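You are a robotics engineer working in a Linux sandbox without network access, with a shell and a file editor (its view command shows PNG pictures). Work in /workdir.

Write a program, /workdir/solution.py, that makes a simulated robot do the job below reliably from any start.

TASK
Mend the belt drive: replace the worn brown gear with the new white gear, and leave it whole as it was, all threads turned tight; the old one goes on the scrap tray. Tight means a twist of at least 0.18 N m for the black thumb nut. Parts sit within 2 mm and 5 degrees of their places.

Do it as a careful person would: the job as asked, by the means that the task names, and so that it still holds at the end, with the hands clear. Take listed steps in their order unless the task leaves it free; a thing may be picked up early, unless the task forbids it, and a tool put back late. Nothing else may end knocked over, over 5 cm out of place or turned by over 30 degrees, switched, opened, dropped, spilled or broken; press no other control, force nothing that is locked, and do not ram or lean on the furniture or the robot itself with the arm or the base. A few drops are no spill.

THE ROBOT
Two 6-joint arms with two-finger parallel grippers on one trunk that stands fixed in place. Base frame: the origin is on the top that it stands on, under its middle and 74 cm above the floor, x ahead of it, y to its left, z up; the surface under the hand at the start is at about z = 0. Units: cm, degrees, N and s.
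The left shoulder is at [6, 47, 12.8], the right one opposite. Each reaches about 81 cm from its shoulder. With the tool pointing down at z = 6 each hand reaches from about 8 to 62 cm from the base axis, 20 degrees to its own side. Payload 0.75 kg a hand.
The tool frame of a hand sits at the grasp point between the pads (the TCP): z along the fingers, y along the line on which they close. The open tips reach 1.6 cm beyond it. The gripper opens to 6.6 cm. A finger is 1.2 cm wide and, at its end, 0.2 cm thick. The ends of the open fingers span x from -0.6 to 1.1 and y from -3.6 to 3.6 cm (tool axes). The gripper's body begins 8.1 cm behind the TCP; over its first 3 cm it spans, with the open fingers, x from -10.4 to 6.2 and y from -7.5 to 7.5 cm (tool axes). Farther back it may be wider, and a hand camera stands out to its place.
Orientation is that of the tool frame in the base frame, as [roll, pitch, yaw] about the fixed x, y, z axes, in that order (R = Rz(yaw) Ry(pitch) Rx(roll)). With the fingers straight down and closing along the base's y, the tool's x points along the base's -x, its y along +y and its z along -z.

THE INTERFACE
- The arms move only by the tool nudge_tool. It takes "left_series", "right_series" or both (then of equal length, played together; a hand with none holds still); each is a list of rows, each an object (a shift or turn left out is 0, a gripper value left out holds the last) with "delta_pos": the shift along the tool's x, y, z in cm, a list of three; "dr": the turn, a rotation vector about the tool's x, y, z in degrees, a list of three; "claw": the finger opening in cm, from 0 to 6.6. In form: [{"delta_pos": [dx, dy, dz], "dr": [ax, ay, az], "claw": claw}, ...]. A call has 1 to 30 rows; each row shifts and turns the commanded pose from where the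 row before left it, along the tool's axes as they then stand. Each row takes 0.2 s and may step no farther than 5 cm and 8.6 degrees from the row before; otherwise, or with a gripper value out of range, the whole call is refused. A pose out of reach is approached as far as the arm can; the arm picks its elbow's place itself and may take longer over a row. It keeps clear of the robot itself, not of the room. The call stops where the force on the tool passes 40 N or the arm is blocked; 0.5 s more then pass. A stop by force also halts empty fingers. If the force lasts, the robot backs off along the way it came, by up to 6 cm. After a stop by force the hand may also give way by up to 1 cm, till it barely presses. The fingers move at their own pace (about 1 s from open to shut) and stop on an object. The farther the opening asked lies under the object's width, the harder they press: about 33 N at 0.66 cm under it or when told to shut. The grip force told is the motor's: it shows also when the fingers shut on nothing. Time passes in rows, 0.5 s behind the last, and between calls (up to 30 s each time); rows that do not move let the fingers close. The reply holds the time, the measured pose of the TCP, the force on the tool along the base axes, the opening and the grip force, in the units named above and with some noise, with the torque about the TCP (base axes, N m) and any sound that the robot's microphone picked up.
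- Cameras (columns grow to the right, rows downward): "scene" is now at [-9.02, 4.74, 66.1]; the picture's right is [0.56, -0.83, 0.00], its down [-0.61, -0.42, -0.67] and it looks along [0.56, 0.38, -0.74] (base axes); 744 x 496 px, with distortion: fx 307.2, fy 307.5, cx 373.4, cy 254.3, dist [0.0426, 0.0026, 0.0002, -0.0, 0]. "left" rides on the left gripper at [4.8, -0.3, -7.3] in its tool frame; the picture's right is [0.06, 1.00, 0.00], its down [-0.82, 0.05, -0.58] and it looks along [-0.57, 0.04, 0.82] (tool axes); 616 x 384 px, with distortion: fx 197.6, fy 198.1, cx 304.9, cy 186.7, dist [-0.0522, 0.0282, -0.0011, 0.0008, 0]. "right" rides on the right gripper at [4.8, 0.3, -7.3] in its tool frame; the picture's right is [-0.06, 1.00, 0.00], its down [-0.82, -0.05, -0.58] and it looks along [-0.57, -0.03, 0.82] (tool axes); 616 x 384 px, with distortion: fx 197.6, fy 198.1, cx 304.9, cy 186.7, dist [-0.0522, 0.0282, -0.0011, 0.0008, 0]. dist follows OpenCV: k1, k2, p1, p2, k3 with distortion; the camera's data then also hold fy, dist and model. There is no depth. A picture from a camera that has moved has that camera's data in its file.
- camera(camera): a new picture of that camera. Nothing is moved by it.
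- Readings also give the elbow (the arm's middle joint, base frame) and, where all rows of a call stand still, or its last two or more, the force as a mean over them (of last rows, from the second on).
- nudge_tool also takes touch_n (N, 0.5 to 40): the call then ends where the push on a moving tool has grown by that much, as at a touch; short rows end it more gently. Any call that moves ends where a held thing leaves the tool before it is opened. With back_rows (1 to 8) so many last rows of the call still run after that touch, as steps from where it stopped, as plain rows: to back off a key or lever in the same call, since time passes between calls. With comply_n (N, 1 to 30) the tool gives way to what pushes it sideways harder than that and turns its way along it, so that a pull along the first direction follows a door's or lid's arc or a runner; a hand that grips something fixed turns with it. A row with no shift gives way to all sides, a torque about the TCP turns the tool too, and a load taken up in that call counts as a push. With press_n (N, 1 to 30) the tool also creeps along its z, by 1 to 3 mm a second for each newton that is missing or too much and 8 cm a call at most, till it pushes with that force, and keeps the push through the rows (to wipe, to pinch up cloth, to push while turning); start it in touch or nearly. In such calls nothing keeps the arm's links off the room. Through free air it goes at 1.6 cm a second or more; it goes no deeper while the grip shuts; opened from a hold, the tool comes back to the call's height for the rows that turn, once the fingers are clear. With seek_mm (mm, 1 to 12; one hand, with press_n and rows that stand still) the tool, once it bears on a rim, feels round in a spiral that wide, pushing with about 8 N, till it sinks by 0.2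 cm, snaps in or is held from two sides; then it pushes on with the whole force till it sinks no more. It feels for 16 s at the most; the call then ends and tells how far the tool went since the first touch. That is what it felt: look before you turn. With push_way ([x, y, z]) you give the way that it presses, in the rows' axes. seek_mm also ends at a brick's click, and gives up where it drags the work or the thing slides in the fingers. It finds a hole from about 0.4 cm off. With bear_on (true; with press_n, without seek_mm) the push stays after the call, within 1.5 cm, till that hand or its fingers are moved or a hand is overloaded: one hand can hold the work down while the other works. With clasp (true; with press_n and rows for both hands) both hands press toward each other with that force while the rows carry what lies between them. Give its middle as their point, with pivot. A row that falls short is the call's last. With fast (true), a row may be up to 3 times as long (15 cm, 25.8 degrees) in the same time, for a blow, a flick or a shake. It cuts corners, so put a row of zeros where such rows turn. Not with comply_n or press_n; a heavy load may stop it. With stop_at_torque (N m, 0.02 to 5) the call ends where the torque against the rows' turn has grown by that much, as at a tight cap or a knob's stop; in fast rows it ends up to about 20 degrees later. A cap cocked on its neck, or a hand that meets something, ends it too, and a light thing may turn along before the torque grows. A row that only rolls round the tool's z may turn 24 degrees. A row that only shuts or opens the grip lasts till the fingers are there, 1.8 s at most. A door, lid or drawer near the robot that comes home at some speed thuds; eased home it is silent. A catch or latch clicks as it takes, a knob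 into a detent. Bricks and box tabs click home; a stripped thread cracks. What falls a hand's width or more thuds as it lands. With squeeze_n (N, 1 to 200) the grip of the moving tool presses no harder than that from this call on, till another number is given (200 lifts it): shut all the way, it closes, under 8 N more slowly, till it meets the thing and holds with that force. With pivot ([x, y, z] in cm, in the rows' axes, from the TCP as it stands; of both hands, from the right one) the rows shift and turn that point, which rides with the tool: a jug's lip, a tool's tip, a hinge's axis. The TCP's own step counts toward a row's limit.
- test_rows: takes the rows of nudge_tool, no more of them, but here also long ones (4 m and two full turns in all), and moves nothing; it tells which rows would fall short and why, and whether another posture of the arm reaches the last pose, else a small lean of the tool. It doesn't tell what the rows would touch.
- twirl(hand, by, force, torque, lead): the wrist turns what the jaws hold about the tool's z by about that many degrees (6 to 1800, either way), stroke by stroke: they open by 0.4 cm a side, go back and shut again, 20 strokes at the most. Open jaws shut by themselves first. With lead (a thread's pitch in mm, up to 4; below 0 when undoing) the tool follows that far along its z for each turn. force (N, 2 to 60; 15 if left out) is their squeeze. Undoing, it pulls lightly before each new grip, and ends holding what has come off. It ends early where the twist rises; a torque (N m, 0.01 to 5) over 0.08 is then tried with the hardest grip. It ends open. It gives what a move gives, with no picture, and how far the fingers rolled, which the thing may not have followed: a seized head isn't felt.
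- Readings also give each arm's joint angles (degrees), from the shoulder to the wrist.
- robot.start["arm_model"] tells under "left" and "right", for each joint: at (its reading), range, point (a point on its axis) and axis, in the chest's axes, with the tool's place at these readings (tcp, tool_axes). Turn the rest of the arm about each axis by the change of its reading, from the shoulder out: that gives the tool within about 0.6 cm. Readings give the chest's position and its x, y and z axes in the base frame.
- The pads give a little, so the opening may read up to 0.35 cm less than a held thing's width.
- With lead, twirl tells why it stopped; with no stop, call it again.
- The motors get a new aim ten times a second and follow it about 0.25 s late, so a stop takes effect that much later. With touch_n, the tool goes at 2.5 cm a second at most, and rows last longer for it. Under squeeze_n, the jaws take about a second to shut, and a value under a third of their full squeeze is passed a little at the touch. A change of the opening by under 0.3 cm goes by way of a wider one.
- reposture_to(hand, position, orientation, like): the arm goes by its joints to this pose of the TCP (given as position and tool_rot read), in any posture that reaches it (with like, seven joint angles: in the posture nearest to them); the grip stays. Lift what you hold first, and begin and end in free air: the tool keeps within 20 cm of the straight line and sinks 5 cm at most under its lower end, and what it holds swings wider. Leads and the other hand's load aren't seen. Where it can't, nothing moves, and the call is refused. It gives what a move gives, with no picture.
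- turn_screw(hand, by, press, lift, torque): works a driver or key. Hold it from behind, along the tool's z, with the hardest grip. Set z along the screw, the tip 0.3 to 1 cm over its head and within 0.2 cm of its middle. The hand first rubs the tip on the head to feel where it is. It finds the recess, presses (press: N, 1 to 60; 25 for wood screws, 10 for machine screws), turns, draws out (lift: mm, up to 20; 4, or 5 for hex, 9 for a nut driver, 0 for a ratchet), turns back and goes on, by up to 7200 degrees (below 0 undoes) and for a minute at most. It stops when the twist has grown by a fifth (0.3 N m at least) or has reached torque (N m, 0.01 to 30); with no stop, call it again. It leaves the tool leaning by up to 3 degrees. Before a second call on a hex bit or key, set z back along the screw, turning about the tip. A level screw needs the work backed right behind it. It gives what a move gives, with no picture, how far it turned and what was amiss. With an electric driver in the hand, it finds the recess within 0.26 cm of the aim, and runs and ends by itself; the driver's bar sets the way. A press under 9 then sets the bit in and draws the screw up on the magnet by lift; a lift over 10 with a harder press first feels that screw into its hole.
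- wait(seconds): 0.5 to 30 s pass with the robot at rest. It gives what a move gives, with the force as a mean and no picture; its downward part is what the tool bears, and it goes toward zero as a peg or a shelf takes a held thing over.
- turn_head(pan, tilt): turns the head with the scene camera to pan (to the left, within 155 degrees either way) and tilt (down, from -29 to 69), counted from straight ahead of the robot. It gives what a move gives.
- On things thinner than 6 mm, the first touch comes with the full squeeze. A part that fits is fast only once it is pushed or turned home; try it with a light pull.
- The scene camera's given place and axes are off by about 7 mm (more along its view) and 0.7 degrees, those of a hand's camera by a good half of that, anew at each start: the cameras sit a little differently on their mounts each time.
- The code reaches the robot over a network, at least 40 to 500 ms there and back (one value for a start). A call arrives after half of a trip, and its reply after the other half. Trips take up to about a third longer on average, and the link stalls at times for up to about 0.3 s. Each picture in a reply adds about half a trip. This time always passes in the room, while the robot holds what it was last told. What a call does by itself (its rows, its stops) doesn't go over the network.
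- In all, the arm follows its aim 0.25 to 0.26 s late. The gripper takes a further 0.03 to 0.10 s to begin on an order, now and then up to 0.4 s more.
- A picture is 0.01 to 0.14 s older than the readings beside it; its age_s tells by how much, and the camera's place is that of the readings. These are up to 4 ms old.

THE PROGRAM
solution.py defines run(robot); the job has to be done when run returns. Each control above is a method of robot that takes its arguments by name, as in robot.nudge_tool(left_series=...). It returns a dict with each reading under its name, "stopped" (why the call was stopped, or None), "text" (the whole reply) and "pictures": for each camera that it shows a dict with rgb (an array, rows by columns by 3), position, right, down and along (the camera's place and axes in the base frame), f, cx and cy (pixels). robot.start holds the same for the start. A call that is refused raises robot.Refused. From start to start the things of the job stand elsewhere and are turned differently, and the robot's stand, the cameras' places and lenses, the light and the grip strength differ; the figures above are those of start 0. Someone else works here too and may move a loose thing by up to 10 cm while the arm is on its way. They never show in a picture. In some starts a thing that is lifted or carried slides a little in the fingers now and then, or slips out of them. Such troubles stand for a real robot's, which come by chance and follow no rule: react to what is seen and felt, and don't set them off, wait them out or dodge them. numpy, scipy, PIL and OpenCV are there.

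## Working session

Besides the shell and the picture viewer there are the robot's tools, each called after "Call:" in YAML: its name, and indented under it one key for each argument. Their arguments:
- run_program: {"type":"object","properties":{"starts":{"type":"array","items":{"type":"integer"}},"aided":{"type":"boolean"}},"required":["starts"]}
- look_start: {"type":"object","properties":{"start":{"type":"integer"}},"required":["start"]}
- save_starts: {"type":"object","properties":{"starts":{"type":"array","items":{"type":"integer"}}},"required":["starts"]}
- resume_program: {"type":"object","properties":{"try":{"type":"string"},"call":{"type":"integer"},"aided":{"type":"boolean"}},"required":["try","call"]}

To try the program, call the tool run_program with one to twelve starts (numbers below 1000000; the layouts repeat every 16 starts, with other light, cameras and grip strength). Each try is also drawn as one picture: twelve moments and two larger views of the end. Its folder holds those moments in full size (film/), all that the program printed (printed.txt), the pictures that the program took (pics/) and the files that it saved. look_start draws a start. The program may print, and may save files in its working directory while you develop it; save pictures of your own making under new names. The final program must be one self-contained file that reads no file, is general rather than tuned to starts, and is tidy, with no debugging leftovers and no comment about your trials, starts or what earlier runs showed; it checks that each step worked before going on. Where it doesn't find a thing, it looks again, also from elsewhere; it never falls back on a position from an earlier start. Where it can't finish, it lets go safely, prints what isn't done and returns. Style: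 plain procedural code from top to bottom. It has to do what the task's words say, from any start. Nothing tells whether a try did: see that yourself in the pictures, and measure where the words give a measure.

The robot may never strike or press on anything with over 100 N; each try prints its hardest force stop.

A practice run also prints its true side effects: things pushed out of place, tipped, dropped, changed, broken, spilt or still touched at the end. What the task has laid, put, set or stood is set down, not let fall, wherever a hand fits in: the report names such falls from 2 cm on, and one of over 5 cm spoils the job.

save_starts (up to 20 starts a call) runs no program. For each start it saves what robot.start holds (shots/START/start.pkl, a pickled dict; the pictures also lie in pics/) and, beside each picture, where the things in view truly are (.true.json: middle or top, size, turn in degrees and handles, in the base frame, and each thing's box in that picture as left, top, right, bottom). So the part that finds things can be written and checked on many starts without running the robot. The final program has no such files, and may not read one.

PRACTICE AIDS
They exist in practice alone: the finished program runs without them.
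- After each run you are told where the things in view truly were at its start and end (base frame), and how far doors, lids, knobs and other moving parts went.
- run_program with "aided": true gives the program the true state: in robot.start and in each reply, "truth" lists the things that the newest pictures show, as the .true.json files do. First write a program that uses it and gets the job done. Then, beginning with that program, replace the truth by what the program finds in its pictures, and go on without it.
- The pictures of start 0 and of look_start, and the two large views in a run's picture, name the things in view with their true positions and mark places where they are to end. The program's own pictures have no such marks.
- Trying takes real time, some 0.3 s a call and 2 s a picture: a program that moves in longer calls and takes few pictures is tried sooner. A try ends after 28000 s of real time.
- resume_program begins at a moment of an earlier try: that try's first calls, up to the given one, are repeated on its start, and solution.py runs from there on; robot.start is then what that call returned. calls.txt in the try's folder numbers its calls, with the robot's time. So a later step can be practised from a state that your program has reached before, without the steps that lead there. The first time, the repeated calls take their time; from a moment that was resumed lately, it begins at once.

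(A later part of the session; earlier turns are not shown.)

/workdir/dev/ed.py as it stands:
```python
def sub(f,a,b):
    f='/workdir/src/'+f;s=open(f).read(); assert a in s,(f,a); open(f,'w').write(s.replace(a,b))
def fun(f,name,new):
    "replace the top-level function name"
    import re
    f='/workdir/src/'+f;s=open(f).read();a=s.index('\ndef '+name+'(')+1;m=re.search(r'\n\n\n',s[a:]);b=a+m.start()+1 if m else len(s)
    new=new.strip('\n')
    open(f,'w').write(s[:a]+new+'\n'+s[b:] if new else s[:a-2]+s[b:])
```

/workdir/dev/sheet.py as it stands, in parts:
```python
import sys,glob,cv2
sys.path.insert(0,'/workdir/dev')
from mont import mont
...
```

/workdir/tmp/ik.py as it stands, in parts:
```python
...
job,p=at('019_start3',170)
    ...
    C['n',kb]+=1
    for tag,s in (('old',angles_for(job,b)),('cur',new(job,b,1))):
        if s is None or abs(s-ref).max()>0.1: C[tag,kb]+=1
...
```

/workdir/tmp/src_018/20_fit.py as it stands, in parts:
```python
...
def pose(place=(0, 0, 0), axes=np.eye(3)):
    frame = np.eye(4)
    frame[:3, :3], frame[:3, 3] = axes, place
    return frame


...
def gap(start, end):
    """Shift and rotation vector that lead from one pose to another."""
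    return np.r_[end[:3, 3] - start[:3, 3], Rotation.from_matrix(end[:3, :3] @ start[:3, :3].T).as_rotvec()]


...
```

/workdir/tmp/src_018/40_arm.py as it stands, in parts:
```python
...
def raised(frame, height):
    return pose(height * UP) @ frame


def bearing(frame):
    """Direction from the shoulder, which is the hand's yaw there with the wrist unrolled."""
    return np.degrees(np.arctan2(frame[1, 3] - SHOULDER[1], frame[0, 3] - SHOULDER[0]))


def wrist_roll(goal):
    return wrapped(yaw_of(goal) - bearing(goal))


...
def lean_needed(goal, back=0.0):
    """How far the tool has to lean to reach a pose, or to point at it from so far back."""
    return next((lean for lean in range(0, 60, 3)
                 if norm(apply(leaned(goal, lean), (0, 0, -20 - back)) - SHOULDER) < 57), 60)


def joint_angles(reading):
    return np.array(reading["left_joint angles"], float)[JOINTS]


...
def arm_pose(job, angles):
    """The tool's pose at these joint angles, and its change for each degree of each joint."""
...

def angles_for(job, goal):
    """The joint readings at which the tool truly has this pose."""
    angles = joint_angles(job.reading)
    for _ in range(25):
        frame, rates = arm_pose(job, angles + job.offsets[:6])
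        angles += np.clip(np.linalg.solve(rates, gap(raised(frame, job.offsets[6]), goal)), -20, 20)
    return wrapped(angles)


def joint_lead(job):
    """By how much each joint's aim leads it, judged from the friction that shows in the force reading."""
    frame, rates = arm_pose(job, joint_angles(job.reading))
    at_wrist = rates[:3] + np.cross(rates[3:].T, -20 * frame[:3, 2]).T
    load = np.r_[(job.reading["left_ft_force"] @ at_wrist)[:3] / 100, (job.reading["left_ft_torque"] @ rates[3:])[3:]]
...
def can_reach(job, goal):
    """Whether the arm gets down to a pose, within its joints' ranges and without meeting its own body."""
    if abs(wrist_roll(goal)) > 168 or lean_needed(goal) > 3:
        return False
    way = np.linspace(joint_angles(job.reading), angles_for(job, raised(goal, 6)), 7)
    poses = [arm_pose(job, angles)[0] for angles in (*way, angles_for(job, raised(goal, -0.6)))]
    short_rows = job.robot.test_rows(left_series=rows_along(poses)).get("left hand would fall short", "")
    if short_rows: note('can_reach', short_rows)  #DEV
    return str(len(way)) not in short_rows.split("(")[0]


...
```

```bash
cd /workdir && cat src/00_head.py src/50_see.py src/55_room.py
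```

```text
"""Mends the belt drive with the left arm: swaps the worn brown gear for the new white one.

Poses are 4 x 4 matrices in cm, with the table at z = 0. The hand camera's mount is measured on the
fingers, and the arm's joint offsets on the drive. Each part is then located by its edges, where it
lies and again in the hand. A step that finds something amiss raises RuntimeError and is begun again.
"""
from collections import namedtuple
from contextlib import suppress
from types import SimpleNamespace

import cv2
import numpy as np
from numpy.linalg import inv, norm
from scipy import ndimage
from scipy.optimize import least_squares
from scipy.spatial.transform import Rotation




# ---------------------------------------------------------------- looking

# The map of the table: points in square cells of this size.
CELL = 0.25
GRID = np.stack(np.meshgrid(np.arange(-10, 70, CELL), np.arange(-30, 75, CELL), [0.0], indexing="ij"), -1)[:, :, 0]


def finger_shape(opening):
    edges = np.concatenate([line(FINGER[a], FINGER[b], 0.55) for a, b in FINGER_EDGES]) + (0, opening / 2, 0)
    return {"edges": [edges, edges * (1, -1, 1)]}


def finger_mask(picture, mount, opening):
    """The pixels that the fingers cover."""
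    corners = FINGER_CONTOUR + (0, opening / 2, 0)
    contour = np.concatenate([line(a, b) for a, b in zip(corners, np.roll(corners, -1, 0))]).reshape(-1, 3)
    mask = np.zeros(picture["rgb"].shape[:2], np.uint8)
    for side in (1, -1):
        cv2.fillPoly(mask, [project(picture, apply(inv(mount), contour * (1, side, 1))).round().astype(np.int32)], 1)
    return cv2.dilate(mask, np.ones((5, 5), np.uint8))


def add_colours(job, picture, camera):
    """Adds each pixel's colour against the table, which fills most of a camera's first view; burnt-out is white."""
    rgb = cv2.GaussianBlur(picture["rgb"].astype(np.float32), (0, 0), 0.8)
    logs = np.log(rgb + 8)
    if camera not in job.table_colour:
        pixels, visible = table_pixels(picture, GRID[60:220:4, 120:340:4])
        job.table_colour[camera] = np.median(sample(logs, pixels)[visible], 0)
    logs -= job.table_colour[camera]
    picture["colours"] = np.dstack([logs.mean(-1), logs[..., 0] - logs[..., 1], logs[..., 2] - logs[..., 1]])
    picture["colours"][rgb.min(-1) > 240] = WHITE[0]


def look(job):
    """A picture from the hand camera, with the camera's true pose as its eye."""
    picture = dict(job.robot.camera(camera="left")["pictures"]["left"])
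    picture["eye"] = hand_pose(job) @ job.mount
    picture["fingers"] = finger_mask(picture, job.mount, job.reading["left_gripper_width"])
    keep(job, picture)  #DEV
    add_colours(job, picture, "left")
    mark_bare_table(job, picture)
    return picture


def look_from_head(job):
    picture = dict(job.robot.camera(camera="scene")["pictures"]["scene"])
    picture["eye"] = pose(job.head_shift) @ camera_pose(picture)
    keep(job, picture)  #DEV
    add_colours(job, picture, "scene")
    mark_bare_table(job, picture)
    return picture


def table_pixels(picture, points):
    """Pixels of points of the room, and whether they are in view."""
    local = apply(inv(picture["eye"]), points)
    pixels = project(picture, local)
    return pixels, in_view(picture, pixels) & (local[..., 2] > 1)


def likeness(picture, colour, points):
    """How like the colour the picture is at these points of the room (0 to 1), and which of them are in view."""
    pixels, visible = table_pixels(picture, points)
    alike = np.exp(-0.5 * (((picture["colours"] - colour[0]) / colour[1]) ** 4).sum(-1))
    return sample(alike, pixels) * visible, visible


def disc(radius):
    offsets = np.arange(-int(radius / CELL), int(radius / CELL) + 1) * CELL
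    return (np.hypot(*np.meshgrid(offsets, offsets)) <= radius).astype(float)


def patches(picture, colour, height, radius):
    """Places of lone level patches of this colour and size, the clearest first."""
    alike, visible = likeness(picture, colour, GRID + height * UP)
    layers = np.dstack([alike, visible])
    inner = cv2.filter2D(layers, -1, disc(radius))
    ring = cv2.filter2D(layers, -1, disc(1.5 * radius + 1.3)) - cv2.filter2D(layers, -1, disc(1.5 * radius + 0.3))
    score = (inner[..., 0] - 0.3 * inner[..., 1]) / (0.7 * disc(radius).sum()) - ring[..., 0] / (ring[..., 1] + 1)
    score = cv2.GaussianBlur(score, (0, 0), 0.3 * radius / CELL)
    peaks = (score == ndimage.maximum_filter(score, int(2 * radius / CELL))) & (score > 0.2)
    return GRID[peaks][np.argsort(-score[peaks])][:12]


def spot_drive(picture):
    """Rough pose of the whole drive, by its red knob between the two black nuts; None if it doesn't show."""
    turns = np.array([about_z(yaw) for yaw in range(0, 360, 2)])
    best, best_score = None, 0.4
    for knob in patches(picture, RED, 10.9, 1.0):
        scores = []
        for y in (-7.42, 10.18):
            rings = (knob + rim(0, y, 10.4, radius).reshape(-1, 3) @ turns.swapaxes(1, 2) for radius in (0.9, 2.3))
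            on, beside = (likeness(picture, BLACK, ring)[0].mean(1) for ring in rings)
            scores.append(on - beside)
        score = ndimage.gaussian_filter1d(np.min(scores, 0), 1, mode="wrap")
        if score.max() > best_score:
            best, best_score = pose(knob, turns[score.argmax()]) @ pose((0, 1.38, 0)), score.max()
    note('spot_drive', best_score)  #DEV
    return best


def seat_of(job, name):
    return job.drive @ pose(PARTS[name].seat)


def things(job, without):
    """Shape and pose of the drive and of the parts."""
    parts = [(PARTS[name].shape, frame) for name, frame in job.places.items() if name not in without]
    return parts if "drive" in without else parts + [(FRAME, job.drive)]


def bodies(job, picture, without):
    """The same in a camera's frame."""
    return [(shape, inv(picture["eye"]) @ frame) for shape, frame in things(job, without)]


def sight_drive(job, picture, guess=None, sigma=(0.08, 0.08, 0.08, 0.5, 0.5, 0.5)):
    """Measures the hand against the drive, and refits the arm's offsets and the drive's place to such sightings."""
    shape = joined((FRAME, (0, 0, 0)), *[(PARTS[name].shape, PARTS[name].seat) for name in job.untouched])
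    guess = job.drive if guess is None else guess
    pivot = (*(inv(guess) @ hand_pose(job))[:2, 3].clip(-9, 9), 10)
    found, agreement, _ = search(picture, shape, inv(picture["eye"]) @ guess, sigma, 0.5,
                                 bodies(job, picture, ["drive", *job.untouched]), pivot, 8)
    note('sight', agreement, *dev_gap(picture["eye"] @ inv(job.mount), job.drive @ inv(found) @ inv(job.mount)))  #DEV
    if agreement < 0.4:
        return False
    job.sightings = job.sightings[:6] + job.sightings[6:][-5:] + [(job.reading, inv(job.mount @ found))]

    def misfit(values):
        drive = pose((*values[7:9], 0), about_z(values[9]))
        misses = [gap(hand_pose(job, reading, values), drive @ hand) / ((0.03,) * 3 + (0.004,) * 3)
                  for reading, hand in job.sightings]
        expected = np.r_[values[:7] / (1, 0.5, 0.5, 3, 3, 3, 0.3), wrapped(values[9] - job.first_yaw) / 3]
        return np.concatenate([expected, *misses, misses[-1]])

    values = least_squares(misfit, np.r_[job.offsets, job.drive[:2, 3], yaw_of(job.drive)], max_nfev=6).x
    job.offsets, job.drive = values[:7], pose((*values[7:9], 0), about_z(values[9]))
    picture["eye"] = hand_pose(job) @ job.mount
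    job.places.update({name: seat_of(job, name) for name in job.untouched})
    note('  offsets', values)  #DEV
    return True


def measure_mount(job):
    """Finds where the hand camera truly sits, from the fingers in its picture."""
    for opening in (WIDE_OPEN, 5.0, 3.5):
        fingers = finger_shape(set_claw(job, opening))
        picture = job.robot.camera(camera="left")["pictures"]["left"]
        given = inv(read_pose(job.reading)) @ camera_pose(picture)
        found = search(picture, fingers, inv(given), (0.45,) * 3 + (0.25,) * 3, 0.8, pivot=given[:3, 3], tries=80)[0]
        start = pose(inv(found)[:3, 3], given[:3, :3])
        found, agreement, _ = fit(picture, fingers, inv(start), (0.1,) * 3 + (0.35,) * 3, pivot=start[:3, 3])
        note('mount', agreement, *dev_gap(given, inv(found)))  #DEV
        if agreement > 0.72:
            job.mount = inv(found)
            return
    raise RuntimeError("the fingers don't show clearly in the hand camera")


def working_yaw(job):
    """The hand's yaw at the drive: the fingers close along it, and the camera is on the robot's side."""
    return wrapped(yaw_of(job.drive) + 30, 180) - 30


def find_drive(job, _):
    """Finds the drive from the head, then measures it and the arm with the hand camera."""
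    clear_right_hand(job)
    job.sightings, job.offsets = [], np.zeros(7)
    for pan, tilt in ((35, 52), (10, 55), (60, 55), (35, 40), (-20, 55)):
        job.reading = job.robot.turn_head(pan=pan, tilt=tilt)
        overview = look_from_head(job)
        from_head = job.drive = spot_drive(overview)
        if from_head is not None:
            break
        move(job, upright((22, 58, 30), 0))
    else:
        raise RuntimeError("the drive is nowhere to be seen")
    job.first_yaw = yaw_of(job.drive)
    move(job, raised(hand_pose(job), max(0, 24 - hand_pose(job)[2, 3])))
    move(job, upright(apply(job.drive, (0, 0, 21)), working_yaw(job)) @ pose((-1, 0, 0)))
    measure_mount(job)
    for along, height, turn in ((0, 21, 0), (0, 17, 0), (-8, 16, 0), (-3, 19, -70), (3, 19, 70), (8, 16, 0)):
        move(job, upright(apply(job.drive, (0, along, height)), working_yaw(job) + turn) @ pose((-1, 0, 0)))
        picture = look(job)
        if job.sightings:
            sight_drive(job, picture, sigma=(0.25, 0.25, 0.25, 1, 1, 1))
        else:
            sight_drive(job, picture, spot_drive(picture), (0.3, 0.3, 0.6, 3, 3, 2))
    if len(job.sightings) < 4:
        raise RuntimeError("the hand camera can't make out the drive")
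    job.head_shift = gap(from_head, job.drive)[:3]
    mark_bare_table(job, {**overview, "eye": pose(job.head_shift) @ overview["eye"]})


def match(job, picture, name, guess, sigma, tries):
    """How well a part's edges show near a guess, and its pose; the part has to be in good view and of its colour."""
    part = PARTS[name]
    sigma = sigma if part.period else (*sigma[:5], 0.01)
    found, agreement, shown = search(picture, part.shape, inv(picture["eye"]) @ guess, sigma, 0.6,
                                     bodies(job, picture, [name]), (0, 0, part.patch[0]), tries)
    found = picture["eye"] @ found
    least_shown, least_coloured = (0.45, 0.25) if name == job.held else (0.7, 0.4)
    agreement *= min(1, shown / least_shown) ** 2
    alike, visible = likeness(picture, part.colour, apply(found, rim(0, 0, part.patch[0], 0.8 * part.patch[1])))
    if agreement > 0.25: note('match', name, agreement, alike.sum() / max(visible.sum(), 1), found[:3, 3], *dev_gap(guess, found))  #DEV
    return agreement * (alike.sum() > least_coloured * visible.sum() and tilt_of(found) < 22), found


def best_match(job, picture, name, guesses, sigma, tries=4):
    """The match from the first of the guesses that does about as well as any."""
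    matches = [match(job, picture, name, guess, sigma, tries) for guess in guesses] + [(0, None)]
    best = max(agreement for agreement, _ in matches)
    return next(entry for entry in matches if entry[0] > best - 0.03)


def locate(job, picture, name, guesses, sigma, tries=4):
    """Measures a part near one of the guesses and notes its pose; tells whether it showed there."""
    agreement, found = best_match(job, picture, name, guesses, sigma, tries)
    if agreement > PARTS[name].least:
        job.places[name] = found
    return agreement > PARTS[name].least


def mark_bare_table(job, picture):
    """Notes the cells that this picture shows as bare table."""
    if not job.sightings:
        return
    colours, from_eye = picture["colours"], inv(picture["eye"])
    plain = (ndimage.gaussian_gradient_magnitude(colours[..., 0], 1.2) < 0.022) & (colours[..., 0] > -0.6)
    plain &= norm(cv2.GaussianBlur(colours[..., 1:], (0, 0), 1.5), axis=-1) < 0.045
    pixels, visible = table_pixels(picture, GRID)
    visible &= ~hidden(apply(from_eye, GRID), [({"sheets": PLATE["sheets"]}, from_eye @ job.drive)])
    labels, _ = ndimage.label(ndimage.binary_opening(visible & (sample(plain, pixels) > 0.5), disc(0.5)))
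    job.bare |= (labels > 0) & (np.bincount(labels.ravel())[labels] * CELL ** 2 > 40)


# ---------------------------------------------------------------- finding room

def distance_to(shape, frame, points):
    """How far points are from a shape, taken as solid down to the table."""
    local = apply(inv(frame), points)
    flat = local[..., :2]
    blocks = [(norm(flat - (x, y), axis=-1) - radius, top) for x, y, _, top, radius in shape.get("solids", ())]
    blocks += [((abs(flat - (x, y)) - half).max(-1), top) for x, y, _, top, *half in shape.get("slabs", ())]
    return np.min([np.maximum(beside, local[..., 2] - top) for beside, top in blocks], 0)


def room_at(job, points, without):
    """How far points are from the nearest thing of the job."""
    return np.min([distance_to(shape, frame, points) for shape, frame in things(job, without)], 0)


def on_grid(values, points):
    cells = (points[..., :2] - GRID[0, 0, :2]) / CELL
    return ndimage.map_coordinates(values, np.moveaxis(cells, -1, 0), order=0, mode="nearest")


def depth_in_unknown(job, points):
    """How far points lie from all that is known, be it bare table or a thing of the job."""
    return on_grid(ndimage.distance_transform_edt(~job.bare & (room_at(job, GRID, []) > 2)) * CELL, points)


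def clearances(job, goals, name):
    """The room round the hand at each pose; whatever is unknown counts as tall."""
    points = np.array([apply(goal, HAND) for goal in goals])
    from_unknown = np.maximum(1 + points[..., 2] / 10 - depth_in_unknown(job, points), points[..., 2] - 28)
    return np.minimum(room_at(job, points, [name]), from_unknown).min(1)


def roomiest(job, goals, name):
    """Of several tool poses, one in reach that has room, little roll of the wrist and little lean."""
    strain = np.array([0.003 * abs(wrist_roll(goal)) + 0.02 * (180 - tilt_of(goal)) for goal in goals])
    room = clearances(job, goals, name)
    for best in np.argsort(strain - np.minimum(room, 1.0)):
        if can_reach(job, goals[best]):
            note('roomiest', name, room[best], 'roll', wrist_roll(goals[best]), 'lean', 180 - tilt_of(goals[best]))  #DEV
            return goals[best]
    raise RuntimeError("its place is out of reach")


def holding_at(job, place, yaw):
    """The tool pose that brings the held part to a place; a round part is given this yaw."""
    if not PARTS[job.held].period:
        place = pose(place[:3, 3], about_z(yaw))
    return place @ inv(job.hold)


def free_place(job):
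    """A pose on the bare table for the held part, near its seat and well away from everything else."""
    name = job.held
    free = ndimage.distance_transform_edt(job.bare & (room_at(job, GRID, [name]) > 0) & (GRID[..., 0] > -3)) * CELL
    spots = GRID[::4, ::4].reshape(-1, 3)
    spots = spots[abs(norm((spots - SHOULDER)[:, :2], axis=1) - 35) < 13]
    spine = line((0, -6.5, 0), (0, 9.3, 0), 4).reshape(-1, 3) if name == "cover" else np.zeros((1, 3))
    choices = []
    for turn in (0, -45, 45, -90):
        axes = about_z(yaw_of(job.drive) + turn)
        margin = on_grid(free, spots[:, None] + spine @ axes.T).min(1) - PARTS[name].radius
        cost = 0.1 * norm(spots - seat_of(job, name)[:3, 3], axis=1) + 0.02 * abs(turn) - np.minimum(margin, 6)
        choices += [(cost[spot], pose(spots[spot], axes)) for spot in np.flatnonzero(margin > 1.5)]
    for _, place in sorted(choices, key=lambda choice: choice[0]):
        if can_reach(job, holding_at(job, place, bearing(place))):
            note('free_place', name, place[:2, 3], yaw_of(place), _); dev_map(job, name, place)  #DEV
            return place
    raise RuntimeError("there is no free place on the table")
```

```bash
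cd /workdir && cat src/60_job.py src/90_run.py; cat dev/under.py; cat dev/build.sh; cat dev/ed.py
```

```text
# ---------------------------------------------------------------- finding and taking a part

def likely_places(job, picture, name, level=0):
    """Places within reach, on the table or at a level on the drive, where a picture shows a part's colour."""
    part = PARTS[name]
    places = patches(picture, part.colour, level + part.patch[0], part.patch[1])
    likely = (norm(places - SHOULDER, axis=1) < 75) & (depth_in_unknown(job, places) < part.radius + 2.5)
    if level > 3:
        likely &= distance_to(FRAME, job.drive, places) < 0
    for other, frame in job.places.items():
        if other != name and PARTS[other].colour == part.colour:
            likely &= distance_to(PARTS[other].shape, frame, places + level * UP) > 0.7
    return places[likely][:5] + level * UP


def likely_poses(job, picture, name, levels):
    """Poses at the likely places; a part with two ends is at first taken not to have swapped them."""
    sweep = min(PARTS[name].period, 360 if job.setbacks > 1 else 150)
    yaws = yaw_of(job.places.get(name, job.drive)) + np.arange(-sweep / 2, sweep / 2 + 1, 15)
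    places = [place for level in levels for place in likely_places(job, picture, name, level)]
    return [pose(place, about_z(yaw)) for place in places for yaw in yaws]


def spot_part(job, picture, name, place):
    """Locates a part in a picture of a place: level on the table, or after a setback also askew or on the drive."""
    part = PARTS[name]
    spread, tries = 0.2 + 0.08 * part.patch[1], 0 if part.period else 3
    guesses = likely_poses(job, picture, name, [0]) + [job.places.get(name, pose(place))]
    agreement, found = best_match(job, picture, name, guesses, (spread, spread, 0.1, 0.5, 0.5, 5), tries)
    if job.setbacks and agreement < part.least + 0.15:
        guesses = likely_poses(job, picture, name, [0.5, 5.5, 8.5, 10])
        askew = best_match(job, picture, name, guesses, (spread, spread, 0.6, 7, 7, 5), tries)
        if askew[0] > max(agreement, part.least) + 0.08:
            agreement, found = askew
    note('SPOT', name, agreement)  #DEV
    if agreement > part.least:
        job.places[name] = found
    return agreement > part.least


def under_plate(job, place):
    """Whether a place on the table is under the drive's plate, or too near it for the upright hand."""
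    return (abs(apply(inv(job.drive), place)) < (PLATE_EDGE + 2, 10.5, 3)).all()


def facing_plate(job, place, out, height):
    """Tool pose beside a place, so far out from the drive's middle, with the camera looking under the plate."""
    x, y, _ = apply(inv(job.drive), place)
    return job.drive @ upright((np.copysign(out, x), y, height), 180 * (x > 0))


def look_down_on(job, place, name):
    """A picture of a place on the table, from as low as is safe."""
    views = [facing_plate(job, place, out, 8) for out in (11, 9, 7)] if under_plate(job, place) else []
    for height in (TRAVEL_HEIGHT, 23, 32):
        target = upright((*place[:2], 0), bearing(pose(place)))
        lean = lean_needed(target, 1.1 * height)
        views.append(leaned(target, lean) @ pose((0, 0, -height / np.cos(np.radians(lean)))))
    roomy = (clearances(job, views, name) > 0.5) & [lean_needed(view) <= 3 for view in views]
    travel(job, views[np.argmax(roomy) if roomy.any() else -1])
    return look(job)


def places_to_look(job, name):
    """Where a part last was, where the head sees its colour, all round the drive, and under its plate."""
    if name in job.places:
        yield job.places[name][:3, 3]
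    yield from likely_places(job, look_from_head(job), name)[:2]
    yield from job.drive[:3, 3] + [(8, 0, 0), (-12, 0, 0), (-8, 20, 0), (8, 22, 0), (-12, -16, 0), (6, -16, 0)]
    yield from apply(job.drive, [(4, -4, 0), (4, 4, 0), (-4, 4, 0), (-4, -4, 0)])


def find_part(job, name):
    """Searches the table till a part shows right under the hand."""
    set_claw(job, WIDE_OPEN)
    for place in places_to_look(job, name):
        for _ in range(3):
            if not spot_part(job, look_down_on(job, place, name), name, place):
                break
            if norm(job.places[name][:2, 3] - place[:2]) < 1.5:
                return
            place = job.places[name][:3, 3]
    raise RuntimeError("it is nowhere to be seen")


def on_its_pin(job, name):
    return name in job.places and norm(gap(seat_of(job, name), job.places[name])[:2]) < 0.6


def seated(job, name, within=0.22):
    return norm(gap(seat_of(job, name), job.places[name])[:3]) < within and tilt_of(job.places[name]) < 4


def height_on_pin(job, picture, name):
    """Measures how far over its seat a part is."""
    seat, part, last = seat_of(job, name), PARTS[name], job.places.pop(name)
    if not part.period:
        seat = pose(seat[:3, 3], about_z(yaw_of(last)))
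    heights = min(gap(seat, last)[2], part.entry), *np.arange(0, part.entry, 0.6)
    guesses = [raised(seat, height) for height in heights]
    if not locate(job, picture, name, guesses, (0.05, 0.05, 0.15, 1.5, 1.5, 0.5), 2):
        raise RuntimeError("it isn't on its pin")
    return gap(seat, job.places[name])[2]


def stance(place, yaw):
    """A part's pose turned to this yaw; a slight tilt counts as level."""
    return place @ pose(axes=about_z(yaw - yaw_of(place))) if tilt_of(place) > 6 else pose(place[:3, 3], about_z(yaw))


def grip_pose(job, name, yaw, lean=0):
    return leaned(stance(job.places[name], yaw) @ upright((PARTS[name].grip + 0.007 * abs(lean)) * UP, 0), lean)


def grip(job, name, goal, squeeze=200):
    """Shuts the fingers on a part that is between them."""
    if not settle(job, goal, 0.08) and not settle(job, goal, 0.2):
        raise RuntimeError("the fingers don't get round it")
    if abs(set_claw(job, 0, squeeze_n=squeeze) - PARTS[name].width) > 0.4:
        release(job, name)
        raise RuntimeError("the fingers missed it")
    st(job, 'grip')  #DEV


def release(job, name):
    job.held = None
    set_claw(job, PARTS[name].width + 1.3)
    st(job, 'released')  #DEV


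def grip_choices(job, name, lean):
    """The tool poses in which a part may be gripped where it lies."""
    place = job.places[name]
    lean = max(lean, lean_needed(upright(place[:3, 3] + 6.5 * UP, 0)))
    if on_its_pin(job, name) and not lean:
        return [grip_pose(job, name, working_yaw(job))]
    if PARTS[name].period:
        return [grip_pose(job, name, yaw_of(place) + turn, lean) for turn in (0, 180)]
    if lean:
        return [grip_pose(job, name, bearing(place), lean)]
    return ([grip_pose(job, name, bearing(place) + roll) for roll in range(-165, 166, 15)]
            + [grip_pose(job, name, bearing(place), degrees) for degrees in (-24, -12, 12, 24, 36)])


def reach_round(job, name, lean):
    """Takes a close look at a part, and lowers the open fingers round it; returns the pose to grip it in."""
    place, goal = job.places[name], roomiest(job, grip_choices(job, name, lean), name)
    travel(job, raised(goal, 3.5))
    set_claw(job, PARTS[name].width + 1.3)
    picture = look(job)
    if on_its_pin(job, name):
        job.untouched = [other for other in job.untouched if other != name]
        sight_drive(job, picture)
        height_on_pin(job, picture, name)
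    elif not locate(job, picture, name, [place], (0.25, 0.25, 0.05, 0.5, 0.5, 1.5)):
        raise RuntimeError("it isn't where it was")
    found = job.places[name]
    goal = pose(found[:3, 3], about_z(wrapped(yaw_of(found) - yaw_of(place), 180))) @ pose(-place[:3, 3]) @ goal
    settle(job, raised(goal, 2.6), 0.15)
    if not move(job, raised(goal, 0.2), 1.0, touch_n=22):
        raise RuntimeError("the fingers met something on the way down")
    return goal


def measure_hold(job, picture):
    """Measures how the held part sits in the fingers, in which it may have slid down and turned."""
    name, guess = job.held, hand_pose(job) @ job.hold
    steady = match(job, picture, name, guess, (0.12, 0.04, 0.1, 0.7, 0.7, 1), 4)
    lower = [raised(guess, -drop) for drop in (0, 0.5, 1, 1.5)]
    slid = best_match(job, picture, name, lower, (0.2, 0.08, 0.2, 3, 3, 4), 8)
    agreement, found = slid if slid[0] > steady[0] + 0.04 else steady
    if agreement < 0.75 * PARTS[name].least:
        raise RuntimeError("it doesn't show between the fingers")
    note('HOLD', name, agreement, *dev_gap(guess, found))  #DEV
    job.places[name], job.hold = found, inv(hand_pose(job)) @ found


def roll_back_to(job, name, roll):
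    """Turns the open fingers back round a nut; returns the pose to grip it in again."""
    seat = seat_of(job, name)
    settle(job, upright((*seat[:2, 3], job.places[name][2, 3] + PARTS[name].grip + 0.2), yaw_of(hand_pose(job))), 0.25)
    play(job, roll_rows(joint_angles(job.reading)[5] - roll))
    height = height_on_pin(job, look(job), name)
    return upright(seat[:3, 3] + (height + PARTS[name].grip) * UP, bearing(seat) + roll)


def unscrew(job, name):
    """Turns a nut stroke by stroke till a light pull lifts it."""
    for _ in range(14):
        grip(job, name, roll_back_to(job, name, -160))
        play(job, roll_rows(-320))
        here = hand_pose(job)
        st(job, 'rolled')  #DEV
        move(job, raised(here, 0.35))
        st(job, 'pull')  #DEV
        if gap(here, hand_pose(job))[2] > 0.18:
            return
        release(job, name)
    raise RuntimeError("it doesn't come off its thread")


def pinch_pose(job, name, place):
    """Tool pose with the fingertips at the outer rim of a part, leaning as far as the plate over it demands."""
    height, radius = PARTS[name].patch
    out = abs(apply(inv(job.drive), place)[0]) + 0.45 * radius
    lean = max(0, 20 + np.degrees(np.arctan2(PLATE_EDGE + 0.5 - out, 4.2)))
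    swing = pose(axes=Rotation.from_euler("y", -lean, degrees=True).as_matrix())
    return facing_plate(job, place, out + 0.8, max(height - 0.8, 0.2)) @ swing @ pose(FINGER[0] * (-1, 0, -1))


def draw_out(job, name):
    """Pinches a part that lies under the drive's plate, and slides it outward over the table."""
    pinch, opening = pinch_pose(job, name, job.places[name][:3, 3]), min(2 * PARTS[name].patch[1] + 1.4, WIDE_OPEN)
    across = (inv(job.drive) @ pinch)[0, 3]
    clear = pose(job.drive[:3, 0] * np.copysign(max(PLATE_EDGE + 2.5 - abs(across), 2.5), across)) @ pinch
    note('draw_out', name, across, 180 - tilt_of(pinch), clearances(job, [clear], name))  #DEV
    if tilt_of(pinch) < 128 or clearances(job, [clear], name)[0] < 0 or not can_reach(job, clear):
        raise RuntimeError("the hand can't get at it under the drive")
    set_claw(job, opening)
    travel(job, raised(clear, 3))
    if all(move(job, raised(goal, 0.3), 1.0, touch_n=22) for goal in (clear, pinch)):
        settle(job, pinch, 0.1)
        set_claw(job, 0, squeeze_n=10)
        st(job, 'pinched')  #DEV
    move(job, raised(clear, 0.1), 0.5)
    st(job, 'drawn')  #DEV
    set_claw(job, opening)
    move(job, raised(clear, 6), 1.0)


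def find_in_the_open(job, name):
    """Finds a part on the table, and draws it out if it lies under the drive's plate."""
    for _ in range(4):
        find_part(job, name)
        if not under_plate(job, job.places[name][:3, 3]):
            return
        draw_out(job, name)
    raise RuntimeError("it stays under the drive")


def take(job, name, lean=0):
    """Gets a part into the hand, from its pin or from the table."""
    if job.held == name:
        return
    if not on_its_pin(job, name):
        find_in_the_open(job, name)
    part, from_pin = PARTS[name], on_its_pin(job, name)
    goal = reach_round(job, name, lean)
    if from_pin and part.thread:
        unscrew(job, name)
        job.hold = inv(upright(part.grip * UP, 0))
    else:
        grip(job, name, goal)
        place = job.places[name]
        job.hold = inv(goal) @ stance(place, yaw_of(place if part.period else goal))
    job.held = name
    if not move(job, raised(hand_pose(job), part.entry + 1 if from_pin else 2), 0.5):
        release(job, name)
        raise RuntimeError("it sticks")
    st(job, 'lifted')  #DEV
    measure_hold(job, look(job))


# ---------------------------------------------------------------- putting a part down or on

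def feel_down(job, goal):
    """Goes down in short steps till the hand is held up; returns how far over the goal that is."""
    height, stalls = gap(goal, hand_pose(job))[2], 0
    while height > -0.8 and stalls < (1 if height < 0.1 else 2):
        went = move(job, raised(goal, height - 0.28))
        before, height = height, gap(goal, hand_pose(job))[2]
        pushing = job.reading["left_ft_force"][2] > 7.5
        stalls = 0 if went and before - height > 0.08 else stalls + (1 if pushing else 0.5)
        note('  lower', gap(goal, hand_pose(job))[:3], job.reading['left_ft_force'], job.reading['left_ft_torque'])  #DEV
    return height


def lower_onto(job, place, yaw):
    """Lowers the held part by feel; returns how far over the place it came to rest."""
    if abs(feel_down(job, holding_at(job, place, yaw))) > 0.15:
        measure_hold(job, look(job))
    return gap(place, job.places[job.held])[2]


def carry_over(job, place):
    """Carries the held part to a little over a level place; returns the tool pose that sets it down."""
    goal = roomiest(job, [holding_at(job, place, bearing(place) + roll) for roll in range(-150, 151, 30)], job.held)
    travel(job, raised(goal, 3.5))
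    return goal


def set_down(job, place):
    """Sets the held part down on a level place, and checks that it stands there."""
    name, yaw = job.held, yaw_of(carry_over(job, place) @ job.hold)
    measure_hold(job, look(job))
    move(job, raised(holding_at(job, place, yaw), 0.8), 1.0, touch_n=22)
    if all(lower_onto(job, place, yaw) > 0.5 for _ in range(2)):
        job.bare &= norm(GRID - place[:3, 3], axis=-1) > 4
        move(job, raised(hand_pose(job), 3))
        raise RuntimeError("something lies in its way")
    release(job, name)
    move(job, raised(hand_pose(job), 3.5), 1.0)
    if not locate(job, look(job), name, [job.places[name]], (0.25, 0.25, 0.15, 1.5, 1.5, 1.5)):
        raise RuntimeError("it isn't where it was set down")


def let_go(job):
    """Sets what the hand holds down by feel alone, on a free place or else right below, and lifts the open hand."""
    if job.held:
        with suppress(RuntimeError):
            carry_over(job, free_place(job))
    if job.held:
        feel_down(job, raised(hand_pose(job), -job.places[job.held][2, 3]))
    job.held = None
    set_claw(job, min(job.reading["left_gripper_width"] + 1.3, WIDE_OPEN))
    move(job, raised(hand_pose(job), 4))


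def slide_on(job):
    """Lowers the held part over its pin, down to its seat or to the start of its thread."""
    name, part, yaw = job.held, PARTS[job.held], working_yaw(job)
    for _ in range(6):
        travel(job, raised(holding_at(job, seat_of(job, name), yaw), part.entry + 1.2))
        picture = look(job)
        sight_drive(job, picture)
        measure_hold(job, picture)
        rest = raised(seat_of(job, name), part.thread)
        settle(job, raised(holding_at(job, seat_of(job, name), yaw), part.entry + 0.25))
        for twist in (0, 5, 10, 3, -4, -9) if "gear" in name else (0, 0):
            height = lower_onto(job, rest, yaw + twist)
            if not 0.15 < height < part.entry - part.thread - 0.3:
                break
        note('slide_on', name, _, twist, height)  #DEV
        if height < 0.25:
            if name == "cover":  # it has play on its pins, so it is centred before the fingers open
                settle(job, raised(holding_at(job, rest, yaw), height + 0.1))
            release(job, name)
            return
        move(job, raised(hand_pose(job), part.entry - part.thread + 1 - height), 0.5)
        yaw += 4
    raise RuntimeError("it doesn't go onto its pin")


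def screw_down(job, name):
    """Runs a nut down with a light grip till it meets the cover; returns the pose to grip it in again."""
    goal = roll_back_to(job, name, 160)
    for _ in range(11):
        grip(job, name, goal, 10)
        stopped = not play(job, roll_rows(320, 10.9 if seated(job, name) else 23.9), stop_at_torque=0.08)
        st(job, 'rolled')  #DEV
        release(job, name)
        goal = roll_back_to(job, name, 160)
        if stopped and seated(job, name):
            break
    if not seated(job, name):
        raise RuntimeError("it doesn't run down its thread")
    return goal


def tighten(job, name, goal):
    """Twists a seated nut with the hardest grip, in small steps; returns the twist that it reached."""
    grip(job, name, goal)
    twists = [0]
    while len(twists) < 15 and np.mean(twists[-2:]) < 0.33:
        play(job, roll_rows(2))
        twists.append(job.reading["left_ft_torque"][2])
        st(job, 'twist')  #DEV
    release(job, name)
    return np.mean(twists[-2:])


def fasten(job, name):
    """Turns a nut tight. The wrist's friction shows in the reading, so that has to be well over 0.18 N m."""
    for enough in (0.32, 0.3, 0.28):
        twist = tighten(job, name, screw_down(job, name))
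        if twist > enough:
            print(f"{name}: turned tight with {twist:.2f} N m")
            return
    raise RuntimeError("it doesn't get tight")


# ---------------------------------------------------------------- the steps of the job

def lay_aside(job, name):
    """Takes a part off the drive and sets it down on a free place."""
    look_from_head(job)
    take(job, name)
    set_down(job, free_place(job))


def tray_floor(job):
    return pose((*job.places["tray"][:2, 3], TRAY_FLOOR))


def scrap(job, name):
    """Takes the old gear and sets it down in the middle of the tray."""
    floor = tray_floor(job)
    take(job, name, lean_needed(upright(floor[:3, 3] + 6.5 * UP, 0)))
    set_down(job, floor)


def check_scrapped(job, name):
    """Looks whether the old gear still lies in the tray, and else brings it back."""
    find_part(job, "tray")
    floor = tray_floor(job)
    shows = locate(job, look(job), name, [floor, job.places.get(name, floor)], (0.5, 0.5, 0.2, 1.5, 1.5, 1))
    if not shows or norm(gap(floor, job.places[name])[:2]) > 3:
        scrap(job, name)


def put_on(job, name):
    """Puts a part on the drive, turns it tight if it has a thread, and checks that it sits on its seat."""
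    take(job, name)
    slide_on(job)
    if PARTS[name].thread:
        fasten(job, name)
    move(job, raised(hand_pose(job), 3.5), 1.0)
    picture = look(job)
    sight_drive(job, picture)
    height_on_pin(job, picture, name)
    if not seated(job, name, 0.18):
        raise RuntimeError("it doesn't sit on its seat")


def withdraw(job, _):
    """Lifts the empty hand clear of everything."""
    let_go(job)
    move(job, raised(hand_pose(job), max(0, TRAVEL_HEIGHT - hand_pose(job)[2, 3])))


STEPS = [(find_drive, "drive"), (find_part, "tray"), (find_part, "white gear"),
         (lay_aside, "first nut"), (lay_aside, "second nut"), (lay_aside, "cover"), (lay_aside, "blue gear"),
         (scrap, "brown gear"), (put_on, "white gear"), (put_on, "blue gear"), (put_on, "cover"),
         (put_on, "second nut"), (put_on, "first nut"), (check_scrapped, "brown gear")]


def new_job(robot):
    """All that the program learns as it goes."""
    start = robot.start
    return SimpleNamespace(
        robot=robot, reading=start, arm=start["arm_model"]["left"],
        chest=pose(start["chest position"], np.transpose(start["chest axes"])),
        offsets=np.zeros(7), sightings=[],                  # the arm's errors, and what they are fitted to
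        mount=None, head_shift=np.zeros(3),                 # the hand camera's pose on the tool, the head's error
        drive=None, first_yaw=0.0, places={},               # where the drive and the parts were last seen
        untouched=["first nut", "second nut", "cover", "blue gear", "brown gear"],
        held=None, hold=None,                               # the part in the hand, and its pose in the tool's frame
        table_colour={}, bare=np.zeros(GRID.shape[:2], bool),
        setbacks=0)                                         # how often the present step has gone wrong


def persist(job, step, name):
    """Does one step, and begins it again after a setback; tells whether it got done."""
    for setbacks in range(5):
        job.setbacks = setbacks
        try:
            note('=====', step.__name__, name, job.reading['time'])  #DEV
            if setbacks in (2, 4):
                let_go(job)
            step(job, name)
            return True
        except (RuntimeError, job.robot.Refused) as setback:
            note('SETBACK', name, setback)  #DEV
            print(f"{name}: {setback}")
    return False


def run(robot):
    job = new_job(robot)
    to_do = list(STEPS)
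    while to_do and persist(job, *to_do[0]):
        to_do.pop(0)
    if not persist(job, withdraw, "hand"):
        to_do.append((withdraw, "hand"))
    if to_do:
        print("Not done:", ", ".join(f"{step.__name__.replace('_', ' ')} ({name})" for step, name in to_do))
    else:
        print("The belt drive is mended.")
    look(job)  #DEV


def shove(job, name):
    "test set-up: the robot slides the part under the plate and forgets it"
    find_part(job, name); old = job.places[name]
    x, y, _ = apply(inv(job.drive), old[:3, 3])
    for depth in np.arange(DICE.uniform(1.5, 5), 6, 0.3):
        deep = pinch_pose(job, name, apply(job.drive, (np.copysign(depth, x), y, 0)))
        first = pose(job.drive[:3, 0] * np.copysign(abs(x) - depth, x)) @ deep
        if tilt_of(deep) > 130 and clearances(job, [first], name)[0] > -1 and can_reach(job, first): break
    opening = min(2 * PARTS[name].patch[1] + 1.4, WIDE_OPEN)
    set_claw(job, opening); travel(job, raised(first, 3)); settle(job, first, 0.1); set_claw(job, 0, squeeze_n=10)
    move(job, raised(deep, 0.1), 0.5); set_claw(job, opening); move(job, raised(first, 0.3), 1); move(job, raised(first, 6))
    print('shoved', name, 'to', round(np.copysign(depth, x), 1), round(y, 1), 'lean', round(180 - tilt_of(deep)))


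def fetch(job, name):
    take(job, name); set_down(job, free_place(job))


def beside(job, name):
    take(job, name); set_down(job, pose(apply(job.drive, (-8, DICE.uniform(-6, 6), 0))))


def experiment(robot):
    global DICE
    DICE = np.random.default_rng(int(robot.start['pictures']['scene']['rgb'].sum()))
    job = new_job(robot); name = 'white gear'
    for step in STEPS[:3]: persist(job, *step)
    x, y, _ = apply(inv(job.drive), job.places[name][:3, 3])
    if abs(x) > 11.5 or abs(y) > 7:
        if y > 17: name = 'first nut'
        persist(job, beside, name)
    persist(job, shove, name); t = job.reading['time']
    print(persist(job, fetch, name), round(job.reading['time'] - t), 's')
    persist(job, withdraw, 'hand')
#!/bin/bash
# build.sh dev [experiment.py] | final
cd /workdir
if [ "$1" = final ]; then cat src/*.py | grep -v '#DEV' > solution.py
else cat src/*.py $2 dev/devtail.py > solution.py; fi
python3 -c "import ast;ast.parse(open('solution.py').read())" && wc -l solution.py
def sub(f,a,b):
    f='/workdir/src/'+f;s=open(f).read(); assert a in s,(f,a); open(f,'w').write(s.replace(a,b))
def fun(f,name,new):
    "replace the top-level function name"
    import re
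    f='/workdir/src/'+f;s=open(f).read();a=s.index('\ndef '+name+'(')+1;m=re.search(r'\n\n\n',s[a:]);b=a+m.start()+1 if m else len(s)
    new=new.strip('\n')
    open(f,'w').write(s[:a]+new+'\n'+s[b:] if new else s[:a-2]+s[b:])
```

```bash
cd /workdir && cat > /tmp/e.py <<'EOF'
import sys; sys.path.insert(0,'/workdir/dev')
from ed import *
fun('40_arm.py','angles_for','''
def angles_for(job, goal):
    """The joint readings at which the tool truly has this pose."""
    angles = joint_angles(job.reading)
    angles[[0, 5]] = -bearing(goal), wrist_roll(goal)
    for _ in range(40):
        frame, rates = arm_pose(job, angles + job.offsets[:6])
        step = np.linalg.solve(rates, gap(raised(frame, job.offsets[6]), goal))
        angles += step / max(1, abs(step).max() / 20)
        if abs(step).max() < 0.001:
            return angles
    raise RuntimeError("the arm can't take the pose")
''')
sub('40_arm.py','''def joint_angles(reading):''','''def within_range(goal):
    return abs(wrist_roll(goal)) <= 168 and lean_needed(goal) <= 3


def joint_angles(reading):''')
sub('40_arm.py','''    if abs(wrist_roll(goal)) > 168 or lean_needed(goal) > 3:
''','''    if not within_range(goal):
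''')
EOF
python3 /tmp/e.py; cat tmp/ik.py; cat src/30_shapes.py; cat dev/devtail.py
```

```text
import sys; sys.path.insert(0,'dev')
from lib import *
job,p=at('019_start3',170)
print(np.array(job.arm['range'])[JOINTS].tolist())
def new(job,goal,cur):
    angles = joint_angles(job.reading) if cur else np.array([0,10,100,0,70,0.])
    angles[[0,5]] = -bearing(goal), wrist_roll(goal)
    for k in range(40):
        frame, rates = arm_pose(job, angles + job.offsets[:6])
        step = np.linalg.solve(rates, gap(raised(frame, job.offsets[6]), goal))
        angles += step / max(1, abs(step).max() / 20)
        if abs(step).max() < 0.001: return angles
rng=np.random.default_rng(0)
def rnd():
    while True:
        b=rng.uniform(-85,40);P=SHOULDER*(1,1,0)+about_z(b)@(rng.uniform(13,68),0,rng.uniform(2,32));k=rng.integers(4)
        if k<2: g=upright(P,b+rng.choice(np.arange(-165,166,15)));g=leaned(g,lean_needed(g))
        elif k==2: g=leaned(upright(P,b),rng.uniform(-24,40))
        else:
            job.drive=pose((rng.uniform(24,40),rng.uniform(17,27),0));g=raised(pinch_pose(job,'first nut',apply(job.drive,(rng.choice([-1,1])*rng.uniform(2,6.5),rng.uniform(-8,8),0))),rng.uniform(0,14))
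        if lean_needed(g)<=3 and abs(wrist_roll(g))<168: return g,k
from collections import Counter
C=Counter()
for n in range(1500):
    (a,ka),(b,kb)=rnd(),rnd();q=new(job,a,0)
    if q is None: C['start fails',ka]+=1;continue
    job.reading=dict(job.reading);job.reading['left_joint angles']=np.insert(q,2,0)
    ref=new(job,b,0)
    if ref is None: continue
    if ref[4]<0 or abs(ref[3])>120 or abs(ref[5])>180: C['odd ref',kb]+=1;continue
    C['n',kb]+=1
    for tag,s in (('old',angles_for(job,b)),('cur',new(job,b,1))):
        if s is None or abs(s-ref).max()>0.1: C[tag,kb]+=1
print(sorted(C.items()))


# ---------------------------------------------------------------- the things of the job
# A shape lists its edges, and as (x, y, foot, top, size) its visible cylinders (flanks) and boxes (slabs)
# and the cylinders (solids) and plates (sheets) that hide what is behind them.

POST = {"edges": [rim(0, 0, 5.21, 0.8), rim(0, 0, 8.7, 0.8), rim(0, 0, 10.52, 0.19, 5)],
        "flanks": [(0, 0, 5.3, 8.6, 0.8), (0, 0, 8.8, 10.3, 0.28)],
        "solids": [(0, 0, 5.21, 8.7, 0.8), (0, 0, 8.7, 10.3, 0.28)]}
PLATE_EDGE = 4.45
FOOT = {"edges": [rim(0, 0, 0.5, 0.39, 6)]}
AXLES = [(0, 0.75, 5.5, 8.9, 0.295), (0, -3.5, 6.5, 8.9, 0.295), (0, -3.5, 5.25, 6.3, 0.7)]
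PLATE = {"edges": [rim(0, 4.8, 6.23, 0.967), rim(0, 4.8, 6.5, 0.245), rim(0, -3.5, 6.33, 0.7), rim(0, -3.5, 5.21, 0.7)],
         "flanks": AXLES, "solids": AXLES + [(0, 4.8, 5.4, 6.0, 1.4)], "sheets": [(0, 0, 4.9, 5.2, 4.6, 10.9)],
         "slabs": [(0, 0, 5.16, 5.16, PLATE_EDGE, 10.75)]
         + [(x, y, 0.25, 0.25, 0.87, 0.96) for x in (-3, 3) for y in (-11.6, 11.6)]}
FRAME = joined((PLATE, (0, 0, 0)), (POST, (0, 8.8, 0)), (POST, (0, -8.8, 0)),
               *[(FOOT, (x, y, 0)) for x in (-3, 3) for y in (-11.8, 11.8)])
NUT = {"edges": [rim(0, 0, 1.48, 1.246, 20), rim(0, 0, 1.5, 0.32), rim(0, 0, 0.54, 1.253, 20)],
       "flanks": [(0, 0, 0.6, 1.4, 1.253)], "solids": [(0, 0, 0.54, 1.48, 1.25), (0, 0, 0, 0.5, 0.7)]}
COVER = {"edges": [rim(0, 0, 2.72, 0.955), rim(0, -7.42, 0.6, 0.36, 6), rim(0, 10.18, 0.6, 0.36, 6),
                   *[line((-2.5, y, 0.02), (2.5, y, 0.02), 1) for y in (-9.02, 11.78)]],
         "slabs": [(0, 1.38, 0.02, 0.6, 2.5, 10.4)],
         "flanks": [(0, 0, 1.3, 2.7, 0.975)], "solids": [(0, 0, 0.6, 2.72, 0.96)]}
HUB_GEAR = {"edges": [rim(0, 0, 0.78, 2.565), rim(0, 0, 0.78, 1.1), rim(0, 0, 2.17, 1.1), rim(0, 0, 2.2, 0.35)],
            "flanks": [(0, 0, 0.9, 2.0, 1.1)], "solids": [(0, 0, 0, 0.78, 3), (0, 0, 0.78, 2.17, 1.1)]}
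DOUBLE_GEAR = {"edges": [rim(0, 0, 0.82, 2.567), rim(0, 0, 3.0, 1.159), rim(0, 0, 3.0, 0.34)],
               "solids": [(0, 0, 0, 0.82, 3), (0, 0, 0.82, 2.8, 1.6)]}
TRAY = {"edges": [], "slabs": [(0, 0, 2.1, 2.1, 5.5, 5.5)]}
TRAY_FLOOR = 0.4

# Colours as (log brightness, log red over green, log blue over green) against the table's, with their spreads.
BLACK = ((-1.3, 0.02, 0.01), (0.9, 0.1, 0.1))
RED = ((-0.6, 0.98, -0.11), (0.8, 0.3, 0.15))
BLUE = ((-0.7, -0.63, 0.47), (0.8, 0.22, 0.18))
BROWN = ((-0.6, 0.3, -0.37), (0.8, 0.12, 0.13))
WHITE = ((0.0, 0.04, -0.08), (0.8, 0.04, 0.04))

# patch: height and radius of the disc that shows the colour     radius: the room it takes on the table
# seat: its place on the drive                                   grip: the TCP's height over its foot
# width: between the fingers                                     entry: how far over the seat it meets its pin
# thread: how far over the seat it meets its thread              period: of its looks in yaw, 0 if it is round
# least: the share of its edges that a picture has to confirm
Part = namedtuple("Part", "shape colour patch radius seat grip width entry thread period least",
                  defaults=(None, 0.0, 0.0, 0.0, 0.0, 0, 0.45))
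PARTS = {
    "first nut": Part(NUT, BLACK, (1.2, 1.2), 1.3, (0, 8.8, 9.3), 2.0, 2.45, 1.2, thread=0.57),
    "second nut": Part(NUT, BLACK, (1.2, 1.2), 1.3, (0, -8.8, 9.3), 2.0, 2.45, 1.2, thread=0.57),
    "cover": Part(COVER, RED, (2.2, 1.0), 3.3, (0, -1.38, 8.7), 2.85, 1.87, 1.8, period=360, least=0.3),
    "blue gear": Part(HUB_GEAR, BLUE, (0.8, 2.6), 3, (0, -3.5, 6.35), 2.75, 2.08, 3.0, least=0.38),
    "brown gear": Part(DOUBLE_GEAR, BROWN, (1.0, 2.6), 3, (0, 0.75, 5.4), 2.85, 3.02, 3.9, least=0.4),
    "white gear": Part(DOUBLE_GEAR, WHITE, (1.0, 2.6), 3, (0, 0.75, 5.4), 2.85, 3.02, 3.9),
    "tray": Part(TRAY, RED, (1.5, 5.5), 7.8, period=90),
}

# Corners on one finger (tool axes, y counted from its pad), and which of them are joined by straight edges.
FINGER = np.array([(0.855, 0.047, 1.748), (-0.122, -0.006, 1.6), (1.888, 2.419, -3.513), (-2.219, 0.579, -4.229),
                   (1.045, 0.62, -4.315), (1.724, 0.699, -5.029), (1.354, 0.735, -5.564), (-0.868, 0.718, -5.562)])
FINGER_EDGES = [(0, 2), (0, 1), (1, 3), (4, 5), (6, 7)]
FINGER_CONTOUR = np.vstack([FINGER[[3, 1, 0, 2]], [(2.4, 2.6, -3.9), (2.4, 7, -3.9), (-3, 7, -7), (-3, 0.6, -6.5)]])
# Points on the outside of the half open hand: its fingers, their rail, the two cameras and the wrist.
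HAND = np.concatenate([line(start, end, 1.5).reshape(-1, 3)[::2] * (1, side, 1) for side in (1, -1) for start, end in [
    ((0.9, 2.4, 1.7), (2.4, 5, -4)), ((-0.2, 2.4, 1.7), (-2.4, 5, -4)), ((0, 5, -4), (0, 6, -8)),
    ((2.5, 0, -8.1), (2.5, 7.5, -8.1)), ((-2.5, 0, -8.1), (-2.5, 7.5, -8.1)),
    ((2.5, 1, -8), (6.4, 1, -7)), ((-2.5, 2.2, -8.1), (-10.6, 2.2, -8.1)), ((3, 2, -9), (3, 2, -23))]])


# ---- development only
import pickle, time, traceback
LOG = []
np.set_printoptions(precision=2, suppress=True, linewidth=200)
def note(*a):
    with open('say.txt', 'a') as f:
        print(len(LOG) - 1, *[round(float(x), 2) if isinstance(x, (float, np.floating)) else x for x in a], file=f)
def dev_gap(a, b):
    d = gap(a, b); return d[:3], np.degrees(d[3:]).round(1)
def st(job, tag):
    r = job.reading; d = inv(job.drive) @ hand_pose(job)
    note(tag, r['time'], d[:3, 3], np.degrees(d[:2, 2]).round(1), 'q6', joint_angles(r)[5], 'F', r['left_ft_force'], r['left_ft_torque'], 'w', r['left_gripper_width'], r['left_finger_force'])
def dev_map(job, name, place):
    im = np.dstack([job.bare * 200, job.bare * 200, job.bare * 200]).astype(np.uint8)
    im[room_at(job, GRID, [name]) < 0, 2] = 255
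    im[distance_to(PARTS[name].shape, place, GRID) < 0] = (0, 200, 0)
    cv2.imwrite(f'map_{len(LOG):04d}.png', im[::-1, ::-1])
def snapshot(job):
    import copy
    return {k: copy.copy(v) for k, v in vars(job).items() if k not in ('robot', 'bare')}
def keep(job, picture):
    LOG[-1][2]['job'] = snapshot(job); LOG[-1][2]['eye'] = picture['eye']; JOB[:] = [job]
JOB = []
STD = ('time', 'left_', 'right_', 'chest', 'head pan', 'left joints', 'right joints', 'truth')
class Wrap:
    def __init__(s, r):
        s.r = r; s.start = r.start; s.Refused = r.Refused; LOG.append(('start', {}, s.slim(r.start)))
    def slim(s, o):
        return {**o, 'pictures': {c: {k: v for k, v in p.items() if k != 'rgb'} for c, p in (o.get('pictures') or {}).items()}}
    def __getattr__(s, n):
        def f(**k):
            o = getattr(s.r, n)(**k); LOG.append((n, k, s.slim(o)))
            extra = [l for l in o['text'].split('\n') if l and not l.startswith(STD)]
            if extra and n not in ('camera', 'test_rows'): note('!!', n, o.get('time'), extra)
            return o
        return f
_run = globals().get('experiment', run)
def run(robot):
    t = time.process_time()
    try:
        _run(Wrap(robot))
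    except BaseException:
        note(traceback.format_exc()); print('CRASH', traceback.format_exc().splitlines()[-1])
    finally:
        print('calls', len(LOG), 'pics', sum(l[0] == 'camera' for l in LOG), 'cpu', round(time.process_time() - t))
        pickle.dump(LOG, open('log.pkl', 'wb'))
```

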